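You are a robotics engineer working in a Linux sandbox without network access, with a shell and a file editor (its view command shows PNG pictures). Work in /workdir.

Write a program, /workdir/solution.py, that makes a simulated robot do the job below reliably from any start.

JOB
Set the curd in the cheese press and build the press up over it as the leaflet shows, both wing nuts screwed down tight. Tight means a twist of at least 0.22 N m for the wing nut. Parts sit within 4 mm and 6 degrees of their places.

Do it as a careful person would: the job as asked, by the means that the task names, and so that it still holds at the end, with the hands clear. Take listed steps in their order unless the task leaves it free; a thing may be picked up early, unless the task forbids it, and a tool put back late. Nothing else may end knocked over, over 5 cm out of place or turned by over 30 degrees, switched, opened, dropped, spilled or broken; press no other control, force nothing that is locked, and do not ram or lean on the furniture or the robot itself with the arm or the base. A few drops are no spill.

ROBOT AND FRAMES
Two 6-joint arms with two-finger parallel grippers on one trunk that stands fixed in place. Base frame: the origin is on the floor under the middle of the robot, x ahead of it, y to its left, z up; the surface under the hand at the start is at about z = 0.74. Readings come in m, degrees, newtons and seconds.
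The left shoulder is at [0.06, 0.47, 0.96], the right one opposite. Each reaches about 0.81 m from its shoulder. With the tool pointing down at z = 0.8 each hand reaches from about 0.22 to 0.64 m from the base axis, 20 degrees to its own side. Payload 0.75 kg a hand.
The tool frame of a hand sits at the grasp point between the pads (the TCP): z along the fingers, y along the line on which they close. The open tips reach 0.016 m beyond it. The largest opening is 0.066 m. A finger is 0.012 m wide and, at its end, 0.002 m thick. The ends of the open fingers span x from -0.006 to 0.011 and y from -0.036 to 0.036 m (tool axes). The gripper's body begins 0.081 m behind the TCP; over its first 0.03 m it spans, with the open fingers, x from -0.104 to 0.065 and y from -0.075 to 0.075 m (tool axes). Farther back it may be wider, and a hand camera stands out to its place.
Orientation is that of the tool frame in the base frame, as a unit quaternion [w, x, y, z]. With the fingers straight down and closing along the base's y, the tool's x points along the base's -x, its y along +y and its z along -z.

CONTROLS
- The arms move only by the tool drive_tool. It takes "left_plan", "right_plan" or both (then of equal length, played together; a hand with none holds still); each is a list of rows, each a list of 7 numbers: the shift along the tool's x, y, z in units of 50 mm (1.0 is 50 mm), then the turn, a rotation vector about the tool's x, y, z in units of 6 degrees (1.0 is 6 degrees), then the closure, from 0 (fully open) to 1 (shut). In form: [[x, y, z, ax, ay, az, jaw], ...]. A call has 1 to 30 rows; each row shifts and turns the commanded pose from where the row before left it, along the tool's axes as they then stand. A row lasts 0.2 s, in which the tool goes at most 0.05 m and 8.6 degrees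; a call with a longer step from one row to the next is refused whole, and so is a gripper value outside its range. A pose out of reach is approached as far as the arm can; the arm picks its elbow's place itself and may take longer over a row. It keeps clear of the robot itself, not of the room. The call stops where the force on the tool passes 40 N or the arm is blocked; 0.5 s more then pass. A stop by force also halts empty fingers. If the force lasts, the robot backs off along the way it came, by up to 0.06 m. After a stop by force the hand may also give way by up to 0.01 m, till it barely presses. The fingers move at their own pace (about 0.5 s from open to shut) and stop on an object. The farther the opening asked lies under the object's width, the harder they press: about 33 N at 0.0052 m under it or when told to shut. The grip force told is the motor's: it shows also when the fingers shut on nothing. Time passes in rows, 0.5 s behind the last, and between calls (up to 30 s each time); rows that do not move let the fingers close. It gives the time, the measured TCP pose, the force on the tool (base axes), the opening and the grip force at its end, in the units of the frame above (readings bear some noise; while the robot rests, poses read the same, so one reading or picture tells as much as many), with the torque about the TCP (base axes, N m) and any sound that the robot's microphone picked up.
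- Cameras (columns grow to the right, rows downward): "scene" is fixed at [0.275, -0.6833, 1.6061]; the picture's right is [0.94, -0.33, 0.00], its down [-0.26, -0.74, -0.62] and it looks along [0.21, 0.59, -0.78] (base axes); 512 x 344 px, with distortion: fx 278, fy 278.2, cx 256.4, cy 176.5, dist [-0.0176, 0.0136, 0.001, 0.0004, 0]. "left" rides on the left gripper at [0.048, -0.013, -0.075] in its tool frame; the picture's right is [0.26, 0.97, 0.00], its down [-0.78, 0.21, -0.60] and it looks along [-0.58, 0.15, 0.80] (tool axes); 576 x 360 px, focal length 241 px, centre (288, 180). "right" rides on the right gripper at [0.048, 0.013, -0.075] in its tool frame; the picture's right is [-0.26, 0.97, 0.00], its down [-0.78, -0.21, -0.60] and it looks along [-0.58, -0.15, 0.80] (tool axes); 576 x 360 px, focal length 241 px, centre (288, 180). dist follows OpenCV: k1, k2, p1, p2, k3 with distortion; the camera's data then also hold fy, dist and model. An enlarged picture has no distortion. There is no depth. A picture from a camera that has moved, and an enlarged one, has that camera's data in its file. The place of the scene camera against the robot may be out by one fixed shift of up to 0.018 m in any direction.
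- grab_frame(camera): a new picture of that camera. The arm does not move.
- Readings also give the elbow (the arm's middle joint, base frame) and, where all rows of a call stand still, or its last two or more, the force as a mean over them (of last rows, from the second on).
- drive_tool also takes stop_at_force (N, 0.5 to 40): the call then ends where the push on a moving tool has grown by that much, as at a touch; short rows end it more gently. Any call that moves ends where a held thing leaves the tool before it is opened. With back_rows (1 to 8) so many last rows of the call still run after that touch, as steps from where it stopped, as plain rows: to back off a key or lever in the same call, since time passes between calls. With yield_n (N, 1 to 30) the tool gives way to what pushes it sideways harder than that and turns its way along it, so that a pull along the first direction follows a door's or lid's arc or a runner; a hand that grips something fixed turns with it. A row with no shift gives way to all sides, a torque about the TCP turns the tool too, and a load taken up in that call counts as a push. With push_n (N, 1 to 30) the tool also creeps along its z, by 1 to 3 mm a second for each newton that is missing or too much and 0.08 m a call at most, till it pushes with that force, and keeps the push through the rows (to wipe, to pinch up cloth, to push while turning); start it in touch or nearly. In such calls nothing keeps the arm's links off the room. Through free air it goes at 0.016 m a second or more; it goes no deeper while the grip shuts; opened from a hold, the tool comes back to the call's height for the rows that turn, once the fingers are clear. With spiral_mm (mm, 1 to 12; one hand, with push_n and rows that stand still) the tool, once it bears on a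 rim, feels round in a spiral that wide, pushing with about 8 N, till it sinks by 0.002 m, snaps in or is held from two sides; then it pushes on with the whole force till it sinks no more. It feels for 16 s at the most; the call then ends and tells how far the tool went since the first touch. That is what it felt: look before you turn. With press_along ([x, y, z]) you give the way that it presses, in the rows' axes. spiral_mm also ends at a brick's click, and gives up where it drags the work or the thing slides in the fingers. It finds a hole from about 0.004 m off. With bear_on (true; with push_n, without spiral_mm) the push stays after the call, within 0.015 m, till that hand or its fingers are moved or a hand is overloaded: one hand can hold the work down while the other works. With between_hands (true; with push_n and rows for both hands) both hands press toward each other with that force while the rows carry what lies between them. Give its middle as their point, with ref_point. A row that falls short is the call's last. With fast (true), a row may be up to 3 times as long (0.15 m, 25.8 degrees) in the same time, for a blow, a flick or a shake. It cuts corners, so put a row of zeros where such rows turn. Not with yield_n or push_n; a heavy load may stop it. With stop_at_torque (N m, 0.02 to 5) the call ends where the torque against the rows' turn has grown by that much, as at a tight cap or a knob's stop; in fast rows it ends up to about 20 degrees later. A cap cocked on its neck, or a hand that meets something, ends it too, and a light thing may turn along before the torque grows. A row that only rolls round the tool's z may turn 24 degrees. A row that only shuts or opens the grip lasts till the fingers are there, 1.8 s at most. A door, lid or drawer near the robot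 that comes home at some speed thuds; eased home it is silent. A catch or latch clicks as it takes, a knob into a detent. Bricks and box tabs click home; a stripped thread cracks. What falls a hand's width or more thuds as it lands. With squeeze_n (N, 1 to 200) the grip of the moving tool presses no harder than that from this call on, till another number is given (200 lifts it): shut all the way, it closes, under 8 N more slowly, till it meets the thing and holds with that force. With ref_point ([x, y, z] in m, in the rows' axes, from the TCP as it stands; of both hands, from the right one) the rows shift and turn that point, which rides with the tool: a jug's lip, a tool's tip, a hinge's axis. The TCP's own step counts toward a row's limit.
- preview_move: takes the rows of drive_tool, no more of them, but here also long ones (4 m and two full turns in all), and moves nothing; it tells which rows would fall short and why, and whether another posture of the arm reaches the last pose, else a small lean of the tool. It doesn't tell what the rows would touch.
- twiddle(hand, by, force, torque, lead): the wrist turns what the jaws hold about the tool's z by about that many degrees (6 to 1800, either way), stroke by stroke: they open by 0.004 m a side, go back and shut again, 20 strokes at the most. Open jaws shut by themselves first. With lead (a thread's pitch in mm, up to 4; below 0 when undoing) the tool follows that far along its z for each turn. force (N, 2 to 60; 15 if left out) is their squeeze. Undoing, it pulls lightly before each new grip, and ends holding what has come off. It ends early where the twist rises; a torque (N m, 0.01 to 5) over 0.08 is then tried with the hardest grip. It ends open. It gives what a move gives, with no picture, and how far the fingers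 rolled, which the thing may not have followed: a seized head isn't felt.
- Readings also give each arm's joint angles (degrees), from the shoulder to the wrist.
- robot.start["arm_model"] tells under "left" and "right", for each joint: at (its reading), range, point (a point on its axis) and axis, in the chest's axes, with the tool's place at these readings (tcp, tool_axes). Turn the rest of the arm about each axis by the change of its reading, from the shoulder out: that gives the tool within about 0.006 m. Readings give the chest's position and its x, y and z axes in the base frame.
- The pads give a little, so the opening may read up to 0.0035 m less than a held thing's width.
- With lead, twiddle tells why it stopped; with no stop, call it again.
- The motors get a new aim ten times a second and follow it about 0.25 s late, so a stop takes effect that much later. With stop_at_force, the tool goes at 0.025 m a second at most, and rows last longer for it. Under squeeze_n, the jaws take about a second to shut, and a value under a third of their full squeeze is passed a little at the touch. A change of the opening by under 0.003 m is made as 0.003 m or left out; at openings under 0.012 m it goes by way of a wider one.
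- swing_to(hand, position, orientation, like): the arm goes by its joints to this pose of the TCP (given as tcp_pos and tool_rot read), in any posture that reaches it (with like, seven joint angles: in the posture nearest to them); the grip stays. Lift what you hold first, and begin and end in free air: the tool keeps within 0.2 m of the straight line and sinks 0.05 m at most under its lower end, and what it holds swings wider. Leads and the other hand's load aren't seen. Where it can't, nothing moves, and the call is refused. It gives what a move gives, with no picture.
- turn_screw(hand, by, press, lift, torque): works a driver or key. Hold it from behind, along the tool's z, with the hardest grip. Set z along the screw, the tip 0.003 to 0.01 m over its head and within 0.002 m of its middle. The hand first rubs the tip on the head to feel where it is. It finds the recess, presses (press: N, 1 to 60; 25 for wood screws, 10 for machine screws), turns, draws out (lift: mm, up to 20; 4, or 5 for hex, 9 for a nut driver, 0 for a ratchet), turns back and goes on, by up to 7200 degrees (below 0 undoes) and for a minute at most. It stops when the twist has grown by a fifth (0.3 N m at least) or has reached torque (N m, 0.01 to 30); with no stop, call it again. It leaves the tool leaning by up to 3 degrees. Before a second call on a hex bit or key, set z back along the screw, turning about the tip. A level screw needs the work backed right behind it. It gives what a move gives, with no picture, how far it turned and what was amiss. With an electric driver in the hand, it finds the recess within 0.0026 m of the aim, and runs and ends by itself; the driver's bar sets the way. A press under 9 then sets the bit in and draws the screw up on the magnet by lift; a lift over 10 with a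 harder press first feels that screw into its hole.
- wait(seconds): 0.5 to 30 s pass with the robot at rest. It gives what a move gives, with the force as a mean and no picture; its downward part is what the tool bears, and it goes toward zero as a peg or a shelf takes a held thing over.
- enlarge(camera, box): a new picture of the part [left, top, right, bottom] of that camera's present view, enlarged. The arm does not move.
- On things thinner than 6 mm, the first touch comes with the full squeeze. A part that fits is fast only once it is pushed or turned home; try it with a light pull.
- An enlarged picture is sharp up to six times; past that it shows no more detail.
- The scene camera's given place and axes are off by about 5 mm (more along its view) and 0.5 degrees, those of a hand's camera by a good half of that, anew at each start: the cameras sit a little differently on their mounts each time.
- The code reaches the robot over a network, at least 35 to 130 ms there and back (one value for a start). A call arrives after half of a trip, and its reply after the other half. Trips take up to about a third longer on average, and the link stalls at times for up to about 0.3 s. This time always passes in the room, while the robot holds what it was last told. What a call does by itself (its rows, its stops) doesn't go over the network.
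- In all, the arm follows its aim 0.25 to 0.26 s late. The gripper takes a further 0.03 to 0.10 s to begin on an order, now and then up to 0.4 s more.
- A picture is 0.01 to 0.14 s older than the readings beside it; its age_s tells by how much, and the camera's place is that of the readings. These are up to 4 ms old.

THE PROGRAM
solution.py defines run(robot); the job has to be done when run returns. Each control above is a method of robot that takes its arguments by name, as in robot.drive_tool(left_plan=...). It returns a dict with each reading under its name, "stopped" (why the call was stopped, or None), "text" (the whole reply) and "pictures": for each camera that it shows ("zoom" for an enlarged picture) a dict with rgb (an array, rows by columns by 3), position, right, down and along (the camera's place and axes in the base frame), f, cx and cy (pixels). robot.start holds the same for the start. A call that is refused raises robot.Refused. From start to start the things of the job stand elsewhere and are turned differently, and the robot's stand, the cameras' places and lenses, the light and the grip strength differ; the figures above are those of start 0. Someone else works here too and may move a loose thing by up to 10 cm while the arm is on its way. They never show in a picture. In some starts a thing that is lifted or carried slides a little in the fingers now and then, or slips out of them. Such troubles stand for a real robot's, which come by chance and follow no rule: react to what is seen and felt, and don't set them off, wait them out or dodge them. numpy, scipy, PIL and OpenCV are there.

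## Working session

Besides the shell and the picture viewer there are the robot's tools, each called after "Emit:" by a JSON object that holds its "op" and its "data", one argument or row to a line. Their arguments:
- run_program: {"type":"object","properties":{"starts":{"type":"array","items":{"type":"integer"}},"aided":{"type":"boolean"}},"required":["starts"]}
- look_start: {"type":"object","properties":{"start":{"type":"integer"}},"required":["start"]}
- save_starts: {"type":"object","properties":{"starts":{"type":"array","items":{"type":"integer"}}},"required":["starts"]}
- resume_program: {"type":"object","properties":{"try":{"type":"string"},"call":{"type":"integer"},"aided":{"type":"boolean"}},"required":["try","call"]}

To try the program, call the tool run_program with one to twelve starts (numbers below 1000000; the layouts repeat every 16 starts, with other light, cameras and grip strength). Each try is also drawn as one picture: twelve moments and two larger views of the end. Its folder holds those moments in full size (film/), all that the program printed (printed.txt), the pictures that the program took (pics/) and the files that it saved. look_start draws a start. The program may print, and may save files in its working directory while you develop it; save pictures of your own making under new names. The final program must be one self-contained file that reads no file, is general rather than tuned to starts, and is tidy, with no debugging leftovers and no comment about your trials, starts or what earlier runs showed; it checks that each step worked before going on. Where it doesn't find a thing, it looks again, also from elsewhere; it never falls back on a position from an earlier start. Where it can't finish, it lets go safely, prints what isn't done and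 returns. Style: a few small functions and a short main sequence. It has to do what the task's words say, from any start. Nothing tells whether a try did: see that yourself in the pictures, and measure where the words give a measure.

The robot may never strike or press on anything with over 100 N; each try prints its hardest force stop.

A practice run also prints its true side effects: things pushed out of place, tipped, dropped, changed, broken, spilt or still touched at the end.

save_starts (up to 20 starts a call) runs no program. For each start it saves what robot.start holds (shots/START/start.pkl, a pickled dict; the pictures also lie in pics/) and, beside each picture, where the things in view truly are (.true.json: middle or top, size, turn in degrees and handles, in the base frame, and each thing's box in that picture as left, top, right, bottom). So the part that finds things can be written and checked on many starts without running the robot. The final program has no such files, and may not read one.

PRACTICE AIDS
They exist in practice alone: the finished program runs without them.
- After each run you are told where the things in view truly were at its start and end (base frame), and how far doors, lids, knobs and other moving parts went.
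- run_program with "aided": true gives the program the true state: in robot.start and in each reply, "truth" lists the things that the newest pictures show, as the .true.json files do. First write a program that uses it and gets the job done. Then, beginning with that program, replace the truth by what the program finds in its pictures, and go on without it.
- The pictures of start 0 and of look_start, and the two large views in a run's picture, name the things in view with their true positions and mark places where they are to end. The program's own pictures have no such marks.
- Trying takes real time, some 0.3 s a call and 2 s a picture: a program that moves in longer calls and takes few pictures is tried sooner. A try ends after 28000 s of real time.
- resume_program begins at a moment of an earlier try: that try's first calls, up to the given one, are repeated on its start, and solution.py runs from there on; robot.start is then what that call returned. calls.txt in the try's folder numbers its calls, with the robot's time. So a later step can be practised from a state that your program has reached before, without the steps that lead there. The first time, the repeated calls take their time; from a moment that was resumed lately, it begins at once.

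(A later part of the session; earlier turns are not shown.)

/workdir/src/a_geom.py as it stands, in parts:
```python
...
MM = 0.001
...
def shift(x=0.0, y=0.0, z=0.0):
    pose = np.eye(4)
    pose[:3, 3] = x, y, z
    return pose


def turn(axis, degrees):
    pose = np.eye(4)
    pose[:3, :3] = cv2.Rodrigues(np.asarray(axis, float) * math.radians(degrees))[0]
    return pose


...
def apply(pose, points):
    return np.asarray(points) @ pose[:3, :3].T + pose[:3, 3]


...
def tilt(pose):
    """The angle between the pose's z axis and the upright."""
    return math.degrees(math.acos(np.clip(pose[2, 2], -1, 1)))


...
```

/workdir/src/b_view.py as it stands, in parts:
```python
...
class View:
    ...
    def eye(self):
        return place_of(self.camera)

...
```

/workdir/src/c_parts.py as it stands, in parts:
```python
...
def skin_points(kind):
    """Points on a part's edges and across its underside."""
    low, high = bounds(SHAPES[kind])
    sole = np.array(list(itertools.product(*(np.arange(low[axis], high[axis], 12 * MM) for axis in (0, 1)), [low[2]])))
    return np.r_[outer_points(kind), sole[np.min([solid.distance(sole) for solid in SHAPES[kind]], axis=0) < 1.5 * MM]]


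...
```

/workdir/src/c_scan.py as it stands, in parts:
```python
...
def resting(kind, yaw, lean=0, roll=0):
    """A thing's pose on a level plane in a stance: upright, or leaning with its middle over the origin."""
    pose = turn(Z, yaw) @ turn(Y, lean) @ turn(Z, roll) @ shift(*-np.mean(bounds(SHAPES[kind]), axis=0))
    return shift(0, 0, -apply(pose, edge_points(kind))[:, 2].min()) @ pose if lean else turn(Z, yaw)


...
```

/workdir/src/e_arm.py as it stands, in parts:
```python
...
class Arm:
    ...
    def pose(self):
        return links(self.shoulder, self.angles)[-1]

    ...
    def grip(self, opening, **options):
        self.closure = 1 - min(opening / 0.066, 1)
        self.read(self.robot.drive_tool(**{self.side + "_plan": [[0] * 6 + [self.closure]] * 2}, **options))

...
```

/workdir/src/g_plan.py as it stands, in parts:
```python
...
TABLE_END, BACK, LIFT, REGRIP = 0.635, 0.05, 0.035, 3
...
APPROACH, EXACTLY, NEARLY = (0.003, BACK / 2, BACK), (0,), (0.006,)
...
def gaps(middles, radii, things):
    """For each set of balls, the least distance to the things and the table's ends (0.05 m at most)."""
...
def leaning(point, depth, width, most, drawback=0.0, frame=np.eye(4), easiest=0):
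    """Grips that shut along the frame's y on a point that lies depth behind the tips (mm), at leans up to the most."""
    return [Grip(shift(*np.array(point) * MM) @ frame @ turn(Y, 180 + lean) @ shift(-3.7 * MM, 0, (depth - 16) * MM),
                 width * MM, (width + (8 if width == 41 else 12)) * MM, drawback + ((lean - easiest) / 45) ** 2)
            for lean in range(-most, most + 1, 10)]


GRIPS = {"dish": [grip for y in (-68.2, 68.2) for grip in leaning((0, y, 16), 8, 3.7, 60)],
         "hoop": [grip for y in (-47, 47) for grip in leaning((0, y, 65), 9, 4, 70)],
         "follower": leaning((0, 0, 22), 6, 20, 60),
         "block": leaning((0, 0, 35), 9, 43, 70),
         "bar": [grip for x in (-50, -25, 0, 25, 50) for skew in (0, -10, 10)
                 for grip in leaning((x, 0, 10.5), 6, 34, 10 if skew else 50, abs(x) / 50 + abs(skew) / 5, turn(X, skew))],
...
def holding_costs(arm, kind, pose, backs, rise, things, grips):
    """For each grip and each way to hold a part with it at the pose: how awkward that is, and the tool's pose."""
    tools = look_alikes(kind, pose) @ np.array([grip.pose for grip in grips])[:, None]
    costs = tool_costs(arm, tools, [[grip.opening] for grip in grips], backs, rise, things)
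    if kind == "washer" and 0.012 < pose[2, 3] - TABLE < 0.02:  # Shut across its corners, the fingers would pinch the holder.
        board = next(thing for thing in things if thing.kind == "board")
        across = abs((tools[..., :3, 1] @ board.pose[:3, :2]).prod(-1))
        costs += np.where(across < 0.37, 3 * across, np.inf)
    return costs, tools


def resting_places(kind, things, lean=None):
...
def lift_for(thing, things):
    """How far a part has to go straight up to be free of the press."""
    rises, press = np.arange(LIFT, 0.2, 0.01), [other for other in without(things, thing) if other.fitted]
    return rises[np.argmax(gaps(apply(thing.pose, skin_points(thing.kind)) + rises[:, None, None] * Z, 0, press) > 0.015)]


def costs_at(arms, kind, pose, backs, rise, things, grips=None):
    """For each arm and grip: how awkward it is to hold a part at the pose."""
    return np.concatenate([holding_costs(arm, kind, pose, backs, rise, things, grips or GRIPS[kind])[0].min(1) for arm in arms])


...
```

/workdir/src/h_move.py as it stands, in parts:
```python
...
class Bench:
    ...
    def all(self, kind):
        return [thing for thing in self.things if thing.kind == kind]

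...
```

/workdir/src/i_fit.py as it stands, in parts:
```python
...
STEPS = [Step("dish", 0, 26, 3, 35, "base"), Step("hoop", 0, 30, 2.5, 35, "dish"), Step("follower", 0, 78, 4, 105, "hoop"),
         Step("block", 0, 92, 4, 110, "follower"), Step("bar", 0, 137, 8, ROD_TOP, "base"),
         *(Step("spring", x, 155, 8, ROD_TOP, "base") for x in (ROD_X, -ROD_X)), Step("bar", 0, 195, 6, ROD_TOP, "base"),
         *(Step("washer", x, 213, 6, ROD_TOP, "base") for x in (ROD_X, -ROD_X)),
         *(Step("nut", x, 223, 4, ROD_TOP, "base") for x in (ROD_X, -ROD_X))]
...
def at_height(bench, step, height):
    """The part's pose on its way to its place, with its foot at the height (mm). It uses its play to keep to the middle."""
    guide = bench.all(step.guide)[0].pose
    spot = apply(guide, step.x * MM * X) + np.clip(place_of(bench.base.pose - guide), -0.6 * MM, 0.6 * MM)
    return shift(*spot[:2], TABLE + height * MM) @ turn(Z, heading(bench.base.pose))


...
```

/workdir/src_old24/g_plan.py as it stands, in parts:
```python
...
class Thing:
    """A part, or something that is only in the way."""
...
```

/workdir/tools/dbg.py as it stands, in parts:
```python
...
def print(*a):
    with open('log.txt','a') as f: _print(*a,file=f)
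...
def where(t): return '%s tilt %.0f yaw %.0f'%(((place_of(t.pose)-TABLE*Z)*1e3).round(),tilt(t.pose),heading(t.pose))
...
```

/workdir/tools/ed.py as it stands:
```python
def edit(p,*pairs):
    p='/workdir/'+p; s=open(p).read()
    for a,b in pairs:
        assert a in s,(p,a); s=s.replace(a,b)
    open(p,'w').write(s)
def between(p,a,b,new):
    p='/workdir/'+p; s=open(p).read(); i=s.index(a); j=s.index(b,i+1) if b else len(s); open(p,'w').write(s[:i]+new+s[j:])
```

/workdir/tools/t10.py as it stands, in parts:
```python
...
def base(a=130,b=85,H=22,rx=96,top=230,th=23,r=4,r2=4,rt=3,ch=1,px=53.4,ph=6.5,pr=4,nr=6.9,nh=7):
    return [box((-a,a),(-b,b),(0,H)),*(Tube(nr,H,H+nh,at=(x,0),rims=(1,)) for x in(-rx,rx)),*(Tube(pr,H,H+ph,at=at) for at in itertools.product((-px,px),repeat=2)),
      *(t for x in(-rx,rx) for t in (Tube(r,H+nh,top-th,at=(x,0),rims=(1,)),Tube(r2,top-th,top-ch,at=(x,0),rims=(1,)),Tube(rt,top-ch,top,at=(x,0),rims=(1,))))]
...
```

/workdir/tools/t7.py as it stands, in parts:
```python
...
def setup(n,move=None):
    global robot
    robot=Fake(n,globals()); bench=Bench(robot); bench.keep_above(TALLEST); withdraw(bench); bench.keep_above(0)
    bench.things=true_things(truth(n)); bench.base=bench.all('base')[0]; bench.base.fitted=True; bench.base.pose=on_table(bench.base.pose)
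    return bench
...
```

```bash
cd /workdir; python3 - <<'E'
import sys; sys.path.insert(0,'tools')
from ed import edit
edit('src/g_plan.py',('''        costs += np.where(across < 0.37, 3 * across, np.inf)
''','''        costs += np.where(across < 0.37, 3 * across, np.inf)
    if kind == "nut" and tilt(pose) > 45:  # Only fingertips that come down square reach a wing that lies on the table.
        costs += 30 * tools[..., 2, 0] ** 2 * [[grip.width > 0.03] for grip in grips]
'''))
E
cat > tools/t37.py <<'E'
from t7 import *
import t7
EXTRA={"nut":[*leaning((0,0,7),4,16.6,60,frame=turn(Z,90)),*(g for y in(-16,16) for tip in(0,35,70) for g in leaning((0,y,14),5,3,0,frame=turn(X,-np.sign(y)*tip)@turn(Z,90)))],
 "spring":[g for z in(8,20,32) for g in leaning((0,0,z),5,18,90)],
 "washer":[*leaning((9,0,1.5),4,3,80,frame=turn(Y,90)@turn(Z,90))]}
rng=np.random.default_rng(1)
for n in map(int,sys.argv[1:]):
    t7.line=''; b=setup(n); out=f'{n}: '
    for kind,upto in(('spring',5),('washer',8),('nut',10)):
        for s in STEPS[:upto]:
            if sum(t.fitted for t in b.things)-1<=STEPS.index(s):
                t=[t for t in b.all(s.kind) if not t.fitted]; t=t[0] if t else Thing(s.kind,np.eye(4))
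                if t not in b.things: b.things.append(t)
                t.pose=at_height(b,s,s.foot); t.fitted=True
        res=[]
        while len(res)<14:
            st={'nut':[(0,0),(90,17),(90,-17),(122,0),(90,0)],'spring':[(90,0)],'washer':[(0,0)]}[kind]; st=st[rng.integers(len(st))]
            P=b.base.pose@shift(*rng.uniform((-.125,-.08),(.125,.08)),.025)@resting(kind,int(rng.uniform(0,360)),*st)
            if gaps(apply(P,skin_points(kind))+1.5*MM*Z,0,b.things)<0.2*MM: continue
            t=Thing(kind,P); things=b.things+[t]
            ok=lambda grips,rise,backs=APPROACH:np.isfinite(costs_at(b.arms,kind,P,backs,rise,things,grips).min())
            L=lift_for(t,things)
            res.append([ok(GRIPS[kind],L),ok(GRIPS[kind],LIFT),ok(GRIPS[kind]+EXTRA[kind],L),ok(GRIPS[kind]+EXTRA[kind],LIFT),ok(GRIPS[kind]+EXTRA[kind],.012,(.003,.025))])
        out+='%s %s  '%(kind,np.sum(res,0))
    print(out,flush=True)
E
cd tools; export OMP_NUM_THREADS=1; (timeout 400 python3 t37.py 0 2 4 6 8 > /tmp/a.txt 2>&1 &  timeout 400 python3 t37.py 1 3 5 9 13 > /tmp/b.txt 2>&1; wait); cat /tmp/a.txt /tmp/b.txt
```

```text
0: spring [11 11 13 13 13]  washer [8 8 8 8 9]  nut [12 12 12 12 12]  
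2: spring [10 10 12 12 12]  washer [8 8 8 8 8]  nut [11 11 11 11 11]  
4: spring [12 12 13 13 13]  washer [7 7 7 7 8]  nut [11 11 12 12 13]  
6: spring [ 8  8 11 11 11]  washer [9 9 9 9 9]  nut [13 13 13 13 13]  
8: spring [10 10 14 14 14]  washer [9 9 9 9 9]  nut [13 13 13 13 13]  
1: spring [12 12 13 13 13]  washer [ 9  9  9  9 11]  nut [12 12 12 12 12]  
3: spring [13 13 14 14 14]  washer [ 9  9  9  9 10]  nut [10 10 11 11 10]  
5: spring [11 11 13 13 13]  washer [7 7 7 7 7]  nut [11 11 12 12 13]  
9: spring [5 5 9 9 9]  washer [9 9 9 9 9]  nut [14 14 14 14 14]  
13: spring [12 12 14 14 14]  washer [ 9  9  9  9 10]  nut [10 10 12 12 12]  
```

```bash
cd /workdir; ls; wc -l src/*
```

```text
pics
runs
shots
solution.py
src
src_old24
src_old26
src_old31
src_old34
src_old35
src_old42
src_old43
src_old44
src_old46
start0
tools
   178 src/a_geom.py
   168 src/b_view.py
   133 src/c_parts.py
   134 src/c_scan.py
    38 src/d_kin.py
   132 src/e_arm.py
    50 src/f_cal.py
   190 src/g_plan.py
   220 src/h_move.py
   203 src/h_survey.py
   227 src/i_fit.py
   101 src/j_nuts.py
   127 src/k_pull.py
    96 src/z_main.py
  1997 total
```

```bash
cd /workdir; cat src/g_plan.py; cat src/z_main.py
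```

```text
# ---------------------------------------------------------------- the scene, and ways through it

TABLE_END, BACK, LIFT, REGRIP = 0.635, 0.05, 0.035, 3
# How far back from a pose the hand needs room. As the arm is soft, its fingertips may come to rest on what a part lies on.
APPROACH, EXACTLY, NEARLY = (0.003, BACK / 2, BACK), (0,), (0.006,)


def arm_balls(arm, angles, openings, load=None):
    """For some postures: middles and radii of balls that fill the hand, the forearm and the hand's load."""
    balls, poses = hand_balls(arm.side), links(arm.shoulder, angles)
    if load:
        points = apply(load[1], skin_points(load[0].kind))
        balls = np.r_[balls, np.c_[points, np.zeros((len(points), 2))]]
    hand = balls[:, :3] + np.reshape(openings, (-1, 1, 1)) * balls[:, 4:] * Y
    hand = hand @ np.swapaxes(poses[5][:, :3, :3], 1, 2) + poses[5][:, None, :3, 3]
    forearm = poses[2][:, None, :3, 3] - np.linspace(0, FOREARM, 7)[:, None] * poses[2][:, None, :3, 2]
    return np.concatenate([hand, forearm], 1), np.r_[balls[:, 3], [38 * MM] * 7]


def gaps(middles, radii, things):
    """For each set of balls, the least distance to the things and the table's ends (0.05 m at most)."""
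    gap = np.minimum(TABLE_END - abs(middles[..., 1]) - radii, 0.05)
    for thing in things:
        local = apply(inverse(thing.pose), middles)
        low, high = bounds(thing.solids)
        near = ((local > low - 0.09) & (local < high + 0.09)).all(-1)
        for solid in thing.solids if near.any() else ():
            gap[near] = np.minimum(gap[near], solid.distance(local[near]) - np.broadcast_to(radii + thing.margin, gap.shape)[near])
    return gap.min(-1)


def strain(angles):
    """How awkward postures are: 0 for easy ones, infinite for those that will not do."""
    _, shoulder, elbow, roll, pitch, spin = np.moveaxis(angles, -1, 0)
    room = np.stack([shoulder + 60, 79 - shoulder, elbow - 14, 155 - elbow, 110 - abs(roll), pitch - 12, 122 - pitch,
                     168 - abs(spin)], -1)
    cost = (np.maximum(1 - room / 15, 0) ** 2).sum(-1) + np.maximum(1.5 - elbow / 28, 0) ** 2 + (abs(roll) + abs(spin) / 3) / 300
    return np.where(room.min(-1) > 0, cost, np.inf)


def room(arm, angles, things):
    """For some postures: how far the arm and its load keep from the things and the arm's floor."""
    middles, radii = arm_balls(arm, angles, arm.opening, arm.load)
    things = [STAND, *without(things, arm.load and arm.load[0])]
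    return np.minimum(gaps(middles, radii, things), (middles[..., 2] - radii).min(-1) - arm.floor)


def route(arm, goal, things, margin):
    """Corners (joint angles) of a way to the goal that keeps the margin wherever its ends allow, or None."""
    def clear(start, end):
        path = in_steps(arm.shoulder, [start, end], 0.012)
        away = length(links(arm.shoulder, path)[-1][:, None, :3, 3] - ends[:, :3, 3])
        return (room(arm, path, things) > np.minimum((room_at_ends - 3 * MM + 0.15 * away).min(1), margin)).all()

    ends = links(arm.shoulder, np.array([arm.angles, goal]))[-1]
    room_at_ends = room(arm, np.array([arm.angles, goal]), things)
    shifts = [*np.outer(np.arange(0.04, 0.33, 0.04), Z), *CHANCE.uniform((-0.15, -0.15, 0), (0.1, 0.15, 0.35), (40, 3))]
    stops = angles_for(arm.shoulder, np.array([arm.rest, *(shift(*by) @ end for end in ends for by in shifts)]))
    stops[:, 2] = np.maximum(stops[:, 2], 16)
    stops = np.r_[stops, (stops[0] + stops[1::3]) / 2]
    stops = np.r_[[arm.angles, goal], stops[np.isfinite(strain(stops)) & (room(arm, stops, things) > margin)]]
    costs, checked = length((stops[:, None] - stops) * [1, 1, 0.7, 0.3, 0.3, 0.1]) + 5, set()
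    for _ in range(250):
        before, way = csgraph.dijkstra(costs, indices=0, return_predecessors=True)[1], [1]
        while way[0] > 0:
            way.insert(0, before[way[0]])
        if way[0] < 0:
            break
        blocked = next((leg for leg in zip(way, way[1:]) if leg not in checked and not clear(*stops[list(leg)])), None)
        if blocked is None:
            return stops[way[1:]]
        checked.update(itertools.takewhile(lambda leg: leg != blocked, zip(way, way[1:])))
        costs[blocked] = np.inf
    return None


# ---------------------------------------------------------------- grips

# The tool's pose in a part's frame, the part's width between the fingers, the opening to come with, and a drawback.
Grip = collections.namedtuple("Grip", "pose width opening drawback")


def leaning(point, depth, width, most, drawback=0.0, frame=np.eye(4), easiest=0):
    """Grips that shut along the frame's y on a point that lies depth behind the tips (mm), at leans up to the most."""
    return [Grip(shift(*np.array(point) * MM) @ frame @ turn(Y, 180 + lean) @ shift(-3.7 * MM, 0, (depth - 16) * MM),
                 width * MM, (width + (8 if width == 41 else 12)) * MM, drawback + ((lean - easiest) / 45) ** 2)
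            for lean in range(-most, most + 1, 10)]


GRIPS = {"dish": [grip for y in (-68.2, 68.2) for grip in leaning((0, y, 16), 8, 3.7, 60)],
         "hoop": [grip for y in (-47, 47) for grip in leaning((0, y, 65), 9, 4, 70)],
         "follower": leaning((0, 0, 22), 6, 20, 60),
         "block": leaning((0, 0, 35), 9, 43, 70),
         "bar": [grip for x in (-50, -25, 0, 25, 50) for skew in (0, -10, 10)
                 for grip in leaning((x, 0, 10.5), 6, 34, 10 if skew else 50, abs(x) / 50 + abs(skew) / 5, turn(X, skew))],
         "spring": leaning((0, 0, 28), 7, 18, 90, easiest=20),
         "washer": [*leaning((0, 0, 1.5), 4, 26, 50), *leaning((0, 0, 1.5), 1.5, 26, 30, 1.5)],
         "nut": [*leaning((0, 0, 15.5), 4, 41, 140), *leaning((0, 0, 15.5), 1.5, 41, 140, 2),
                 *(grip for spin in (90, -90) for skew in (0, -25, 25)
                   for grip in leaning((5.5, 0, 5.5), 3.5, 11, 50, 2 + abs(skew) / 10, turn(X, skew) @ turn(Y, 90) @ turn(Z, spin)))]}
# For flat parts that have fallen on their narrow sides.
SIDE_GRIPS = {"bar": leaning((0, 8, 9), 6, 18, 40, frame=turn(X, -90)), "dish": leaning((0, 66, 12), 6, 24, 0, frame=turn(X, -90))}
SPRING_FLIP = shift(0, 0, 40 * MM) @ turn(X, 180)


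def look_alikes(kind, pose):
    """The poses in which a part fills the same space. On its way down a rod, a nut may be turned any way."""
    fixed = kind == "bar" or kind == "nut" and pose[2, 3] < TABLE + 0.19
    spins = [turn(Z, angle) for angle in range(0, 360, 180 if fixed else 15)]
    flips = [np.eye(4)] + [SPRING_FLIP] * (kind == "spring")
    return np.array([pose @ flip @ spin for flip in flips for spin in spins])


def tool_costs(arm, tools, openings, backs, rise, things):
    """How awkward tool poses are, if the hand needs room at some distances back along its axis, and to go up by rise."""
    angles = angles_for(arm.shoulder, np.array([*(tools @ shift(0, 0, -back) for back in backs),
                                                *(shift(0, 0, rise * part) @ tools for part in (0.5, 1))]))
    costs = strain(angles).max(0) + np.where((np.ptp(angles, axis=0).max(-1) < 70) & (abs(tools[..., 2, 1]) < 0.6), 0, np.inf)
    fit = np.isfinite(costs)
    if fit.any():
        middles, radii = arm_balls(arm, angles[:, fit].reshape(-1, 6), np.tile(np.broadcast_to(openings, fit.shape)[fit], len(angles)))
        gap = gaps(middles, radii, [STAND, *things]).reshape(len(angles), -1).min(0)
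        above = (middles[..., 2] - radii).min(-1)[:len(gap)] - TABLE
        costs[fit] += np.where((gap > 0.5 * MM) & (above > -1.5 * MM), 2 * np.exp(-abs(gap) / (5 * MM)), np.inf)
        costs[fit] += np.maximum(1 - above / MM, 0) + 5 * tools[fit][:, 2, 1] ** 2
    return costs


def holding_costs(arm, kind, pose, backs, rise, things, grips):
    """For each grip and each way to hold a part with it at the pose: how awkward that is, and the tool's pose."""
    tools = look_alikes(kind, pose) @ np.array([grip.pose for grip in grips])[:, None]
    costs = tool_costs(arm, tools, [[grip.opening] for grip in grips], backs, rise, things)
    if kind == "washer" and 0.012 < pose[2, 3] - TABLE < 0.02:  # Shut across its corners, the fingers would pinch the holder.
        board = next(thing for thing in things if thing.kind == "board")
        across = abs((tools[..., :3, 1] @ board.pose[:3, :2]).prod(-1))
        costs += np.where(across < 0.37, 3 * across, np.inf)
    if kind == "nut" and tilt(pose) > 45:  # Only fingertips that come down square reach a wing that lies on the table.
        costs += 30 * tools[..., 2, 0] ** 2 * [[grip.width > 0.03] for grip in grips]
    return costs, tools


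def resting_places(kind, things, lean=None):
    """Poses on free spots of the table, where a part can be gripped anew: as it lies still, or else at the lean."""
    spots = np.array(list(itertools.product(np.arange(0.24, 0.58, 0.02), np.arange(-0.5, 0.51, 0.02), [TABLE])))
    stances = [turn(Z, yaw) for yaw in range(0, 180, 30 if kind in ("bar", "nut") else 180)]
    stances += [resting(kind, yaw, lean or 90, 90 * (kind in SIDE_GRIPS)) for yaw in range(0, 360, 45) if lean or kind in ("nut", "spring")]
    places, outline = [], np.r_[outer_points(kind)[::1 + len(outer_points(kind)) // 40], [0 * Z]]
    for stance in stances:
        points = spots[:, None] + apply(stance, outline)
        free = spots[(gaps(points, 0, things) > 25 * MM) & (points[..., 0].min(1) > 0.22)]
        for home in [(0.3, 0), (0.36, -0.3), (0.36, 0.3), (0.3, 0), (0.3, 0), (0.5, -0.45)] * (1 if len(stances) > 1 else 3):
            if len(free):
                places.append(shift(*free[length(free[:, :2] - home).argmin()]) @ stance)
                free = free[length(free[:, :2] - places[-1][:2, 3]) > 0.06]
    return places


def lift_for(thing, things):
    """How far a part has to go straight up to be free of the press."""
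    rises, press = np.arange(LIFT, 0.2, 0.01), [other for other in without(things, thing) if other.fitted]
    return rises[np.argmax(gaps(apply(thing.pose, skin_points(thing.kind)) + rises[:, None, None] * Z, 0, press) > 0.015)]


def costs_at(arms, kind, pose, backs, rise, things, grips=None):
    """For each arm and grip: how awkward it is to hold a part at the pose."""
    return np.concatenate([holding_costs(arm, kind, pose, backs, rise, things, grips or GRIPS[kind])[0].min(1) for arm in arms])


def next_move(arms, thing, goal, rise, things, tries=0):
    """The first of the easiest moves that bring a part to the goal: the arm, its grip and the stopover, if there is one.
    The more tries there have been, the more the choice is left to chance."""
    kind, grips, others = thing.kind, GRIPS[thing.kind], without(things, thing)
    out_of_sight = [max(10 * np.sign(arm.shoulder[1]) * grip.pose[1, 3], 0) for arm in arms for grip in grips]
    drawbacks = np.tile([grip.drawback for grip in grips], len(arms)) + out_of_sight + CHANCE.uniform(0, tries / 3, len(out_of_sight))
    askew = np.tile([np.inf if abs(grip.pose[2, 1]) > 0.01 else 0 for grip in grips], len(arms))
    first = costs_at(arms, kind, thing.pose, APPROACH, lift_for(thing, things), things)
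    places, costs = [goal], [2.5 * costs_at(arms, kind, goal, EXACTLY, rise, others) + askew]
    if (first + drawbacks + costs[0]).min() > REGRIP + 2:
        places += resting_places(kind, others)
        costs += [costs_at(arms, kind, pose, APPROACH, LIFT, others) for pose in places[1:]]
    costs, to_go = np.array(costs), np.r_[0, np.full(len(places) - 1, np.inf)]
    for _ in range(3):
        to_go[1:] = (costs[1:] + drawbacks + (costs + to_go[:, None]).min(0)).min(1) + REGRIP + tries / 2
    totals = first + drawbacks + costs + to_go[:, None]
    if not np.isfinite(totals.min()):
        return None
    place, choice = np.unravel_index(totals.argmin(), totals.shape)
    return arms[choice // len(grips)], grips[choice % len(grips)], places[place] if place else None


# ---------------------------------------------------------------- the job

def put_aside(bench, arm):
    """Frees a hand: what it holds goes onto the table, and it withdraws."""
    if arm.load:
        thing = arm.load[0]
        raise_hand(arm, lift_for(thing, bench.things))
        for pose in (pose for lean in (None, 30, 55) for pose in resting_places(thing.kind, without(bench.things, thing), lean)):
            if len(tools_for(bench, arm, thing, pose, NEARLY, LIFT, present_grip(arm))):
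                set_down(bench, arm, pose)
                thing.lost = not examine(bench, thing)
                return
        raise Trouble(f"there is no room to put the {thing.kind} down")
    if length(place_of(arm.rest - arm.pose)) > 0.03:
        raise_hand(arm, max(min(TABLE + TALLEST + 0.05 - place_of(arm.pose)[2], 0.1), 0))


def withdraw(bench):
    for arm in bench.arms:
        put_aside(bench, arm)
    for arm in bench.arms:
        park(bench, arm)


def recover(bench):
    """Frees the hands, measures the press again and looks for the parts that have gone astray, nearby first."""
    for arm in bench.arms:
        put_aside(bench, arm)
    places = [place_of(thing.pose) for thing in bench.things if thing.lost and not thing.fitted]
    spots = [np.r_[place[:2], TABLE] for place in places]
    bench.things = [thing for thing in bench.things if thing.fitted or not thing.lost]
    bench.keep_above(PARTS_HEIGHT)
    if not examine(bench, bench.base):
        raise Trouble("the base is not where it was")
    for board in bench.all("board"):
        if any(length(place - middle_of(board)) < 0.2 for place in places):
            examine(bench, board)
    step = STEPS[min(sum(thing.fitted for thing in bench.things), len(STEPS)) - 1]
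    hunches = [Thing(step.kind, at_height(bench, step, height)) for height in sorted({step.foot, max(min(step.entry, LEDGE), step.foot)})
               if any(length(place - place_of(at_height(bench, step, step.entry))) < 0.12 for place in places)]
    nearby = [tile for tile in TILES if any(length(tile - spot) < 0.2 for spot in spots)]
    survey(bench, 2 * spots + places, nearby, TILES, TILES, hunches=hunches)


def persist(bench, action, *arguments, remedy=recover):
    """Does something, and after each mishap tries the remedy and begins again."""
    for attempt in range(ATTEMPTS):
        try:
            if attempt:
                remedy(bench)
            return action(bench, *arguments)
        except Trouble:
            if attempt == ATTEMPTS - 1:
                raise


def get_bearings(bench):
    """Finds the tall things and measures the arms against the press's base."""
    bench.keep_above(TALLEST)
    withdraw(bench)
    find_tall_things(bench)
    bench.keep_above(PARTS_HEIGHT)
    for arm in bench.arms:
        arm.sightings = []
    for arm in bench.arms:
        measure_arm(bench, arm)
    measure_leaflet(bench)


def take_stock(bench):
    persist(bench, get_bearings, remedy=withdraw)
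    persist(bench, survey, TILES, TILES)


def run(robot):
    bench, doing = Bench(robot), "finding the parts"
    try:
        take_stock(bench)
        for step in STEPS:
            doing = f"fitting a {step.kind}"
            persist(bench, fit_part, step)
            persist(bench, bring_within_reach)
        doing = "screwing the nuts down"
        for nut in bench.all("nut"):
            persist(bench, run_down, nut)
        persist(bench, tighten, bench.all("nut"))
    except (Trouble, robot.Refused) as trouble:
        print(f"Not done from {doing} on: {trouble}.")
    for arm in bench.arms:
        try:
            put_aside(bench, arm)
            park(bench, arm)
        except (Trouble, robot.Refused) as trouble:
            print(f"The {arm.side} hand could not withdraw: {trouble}.")
```

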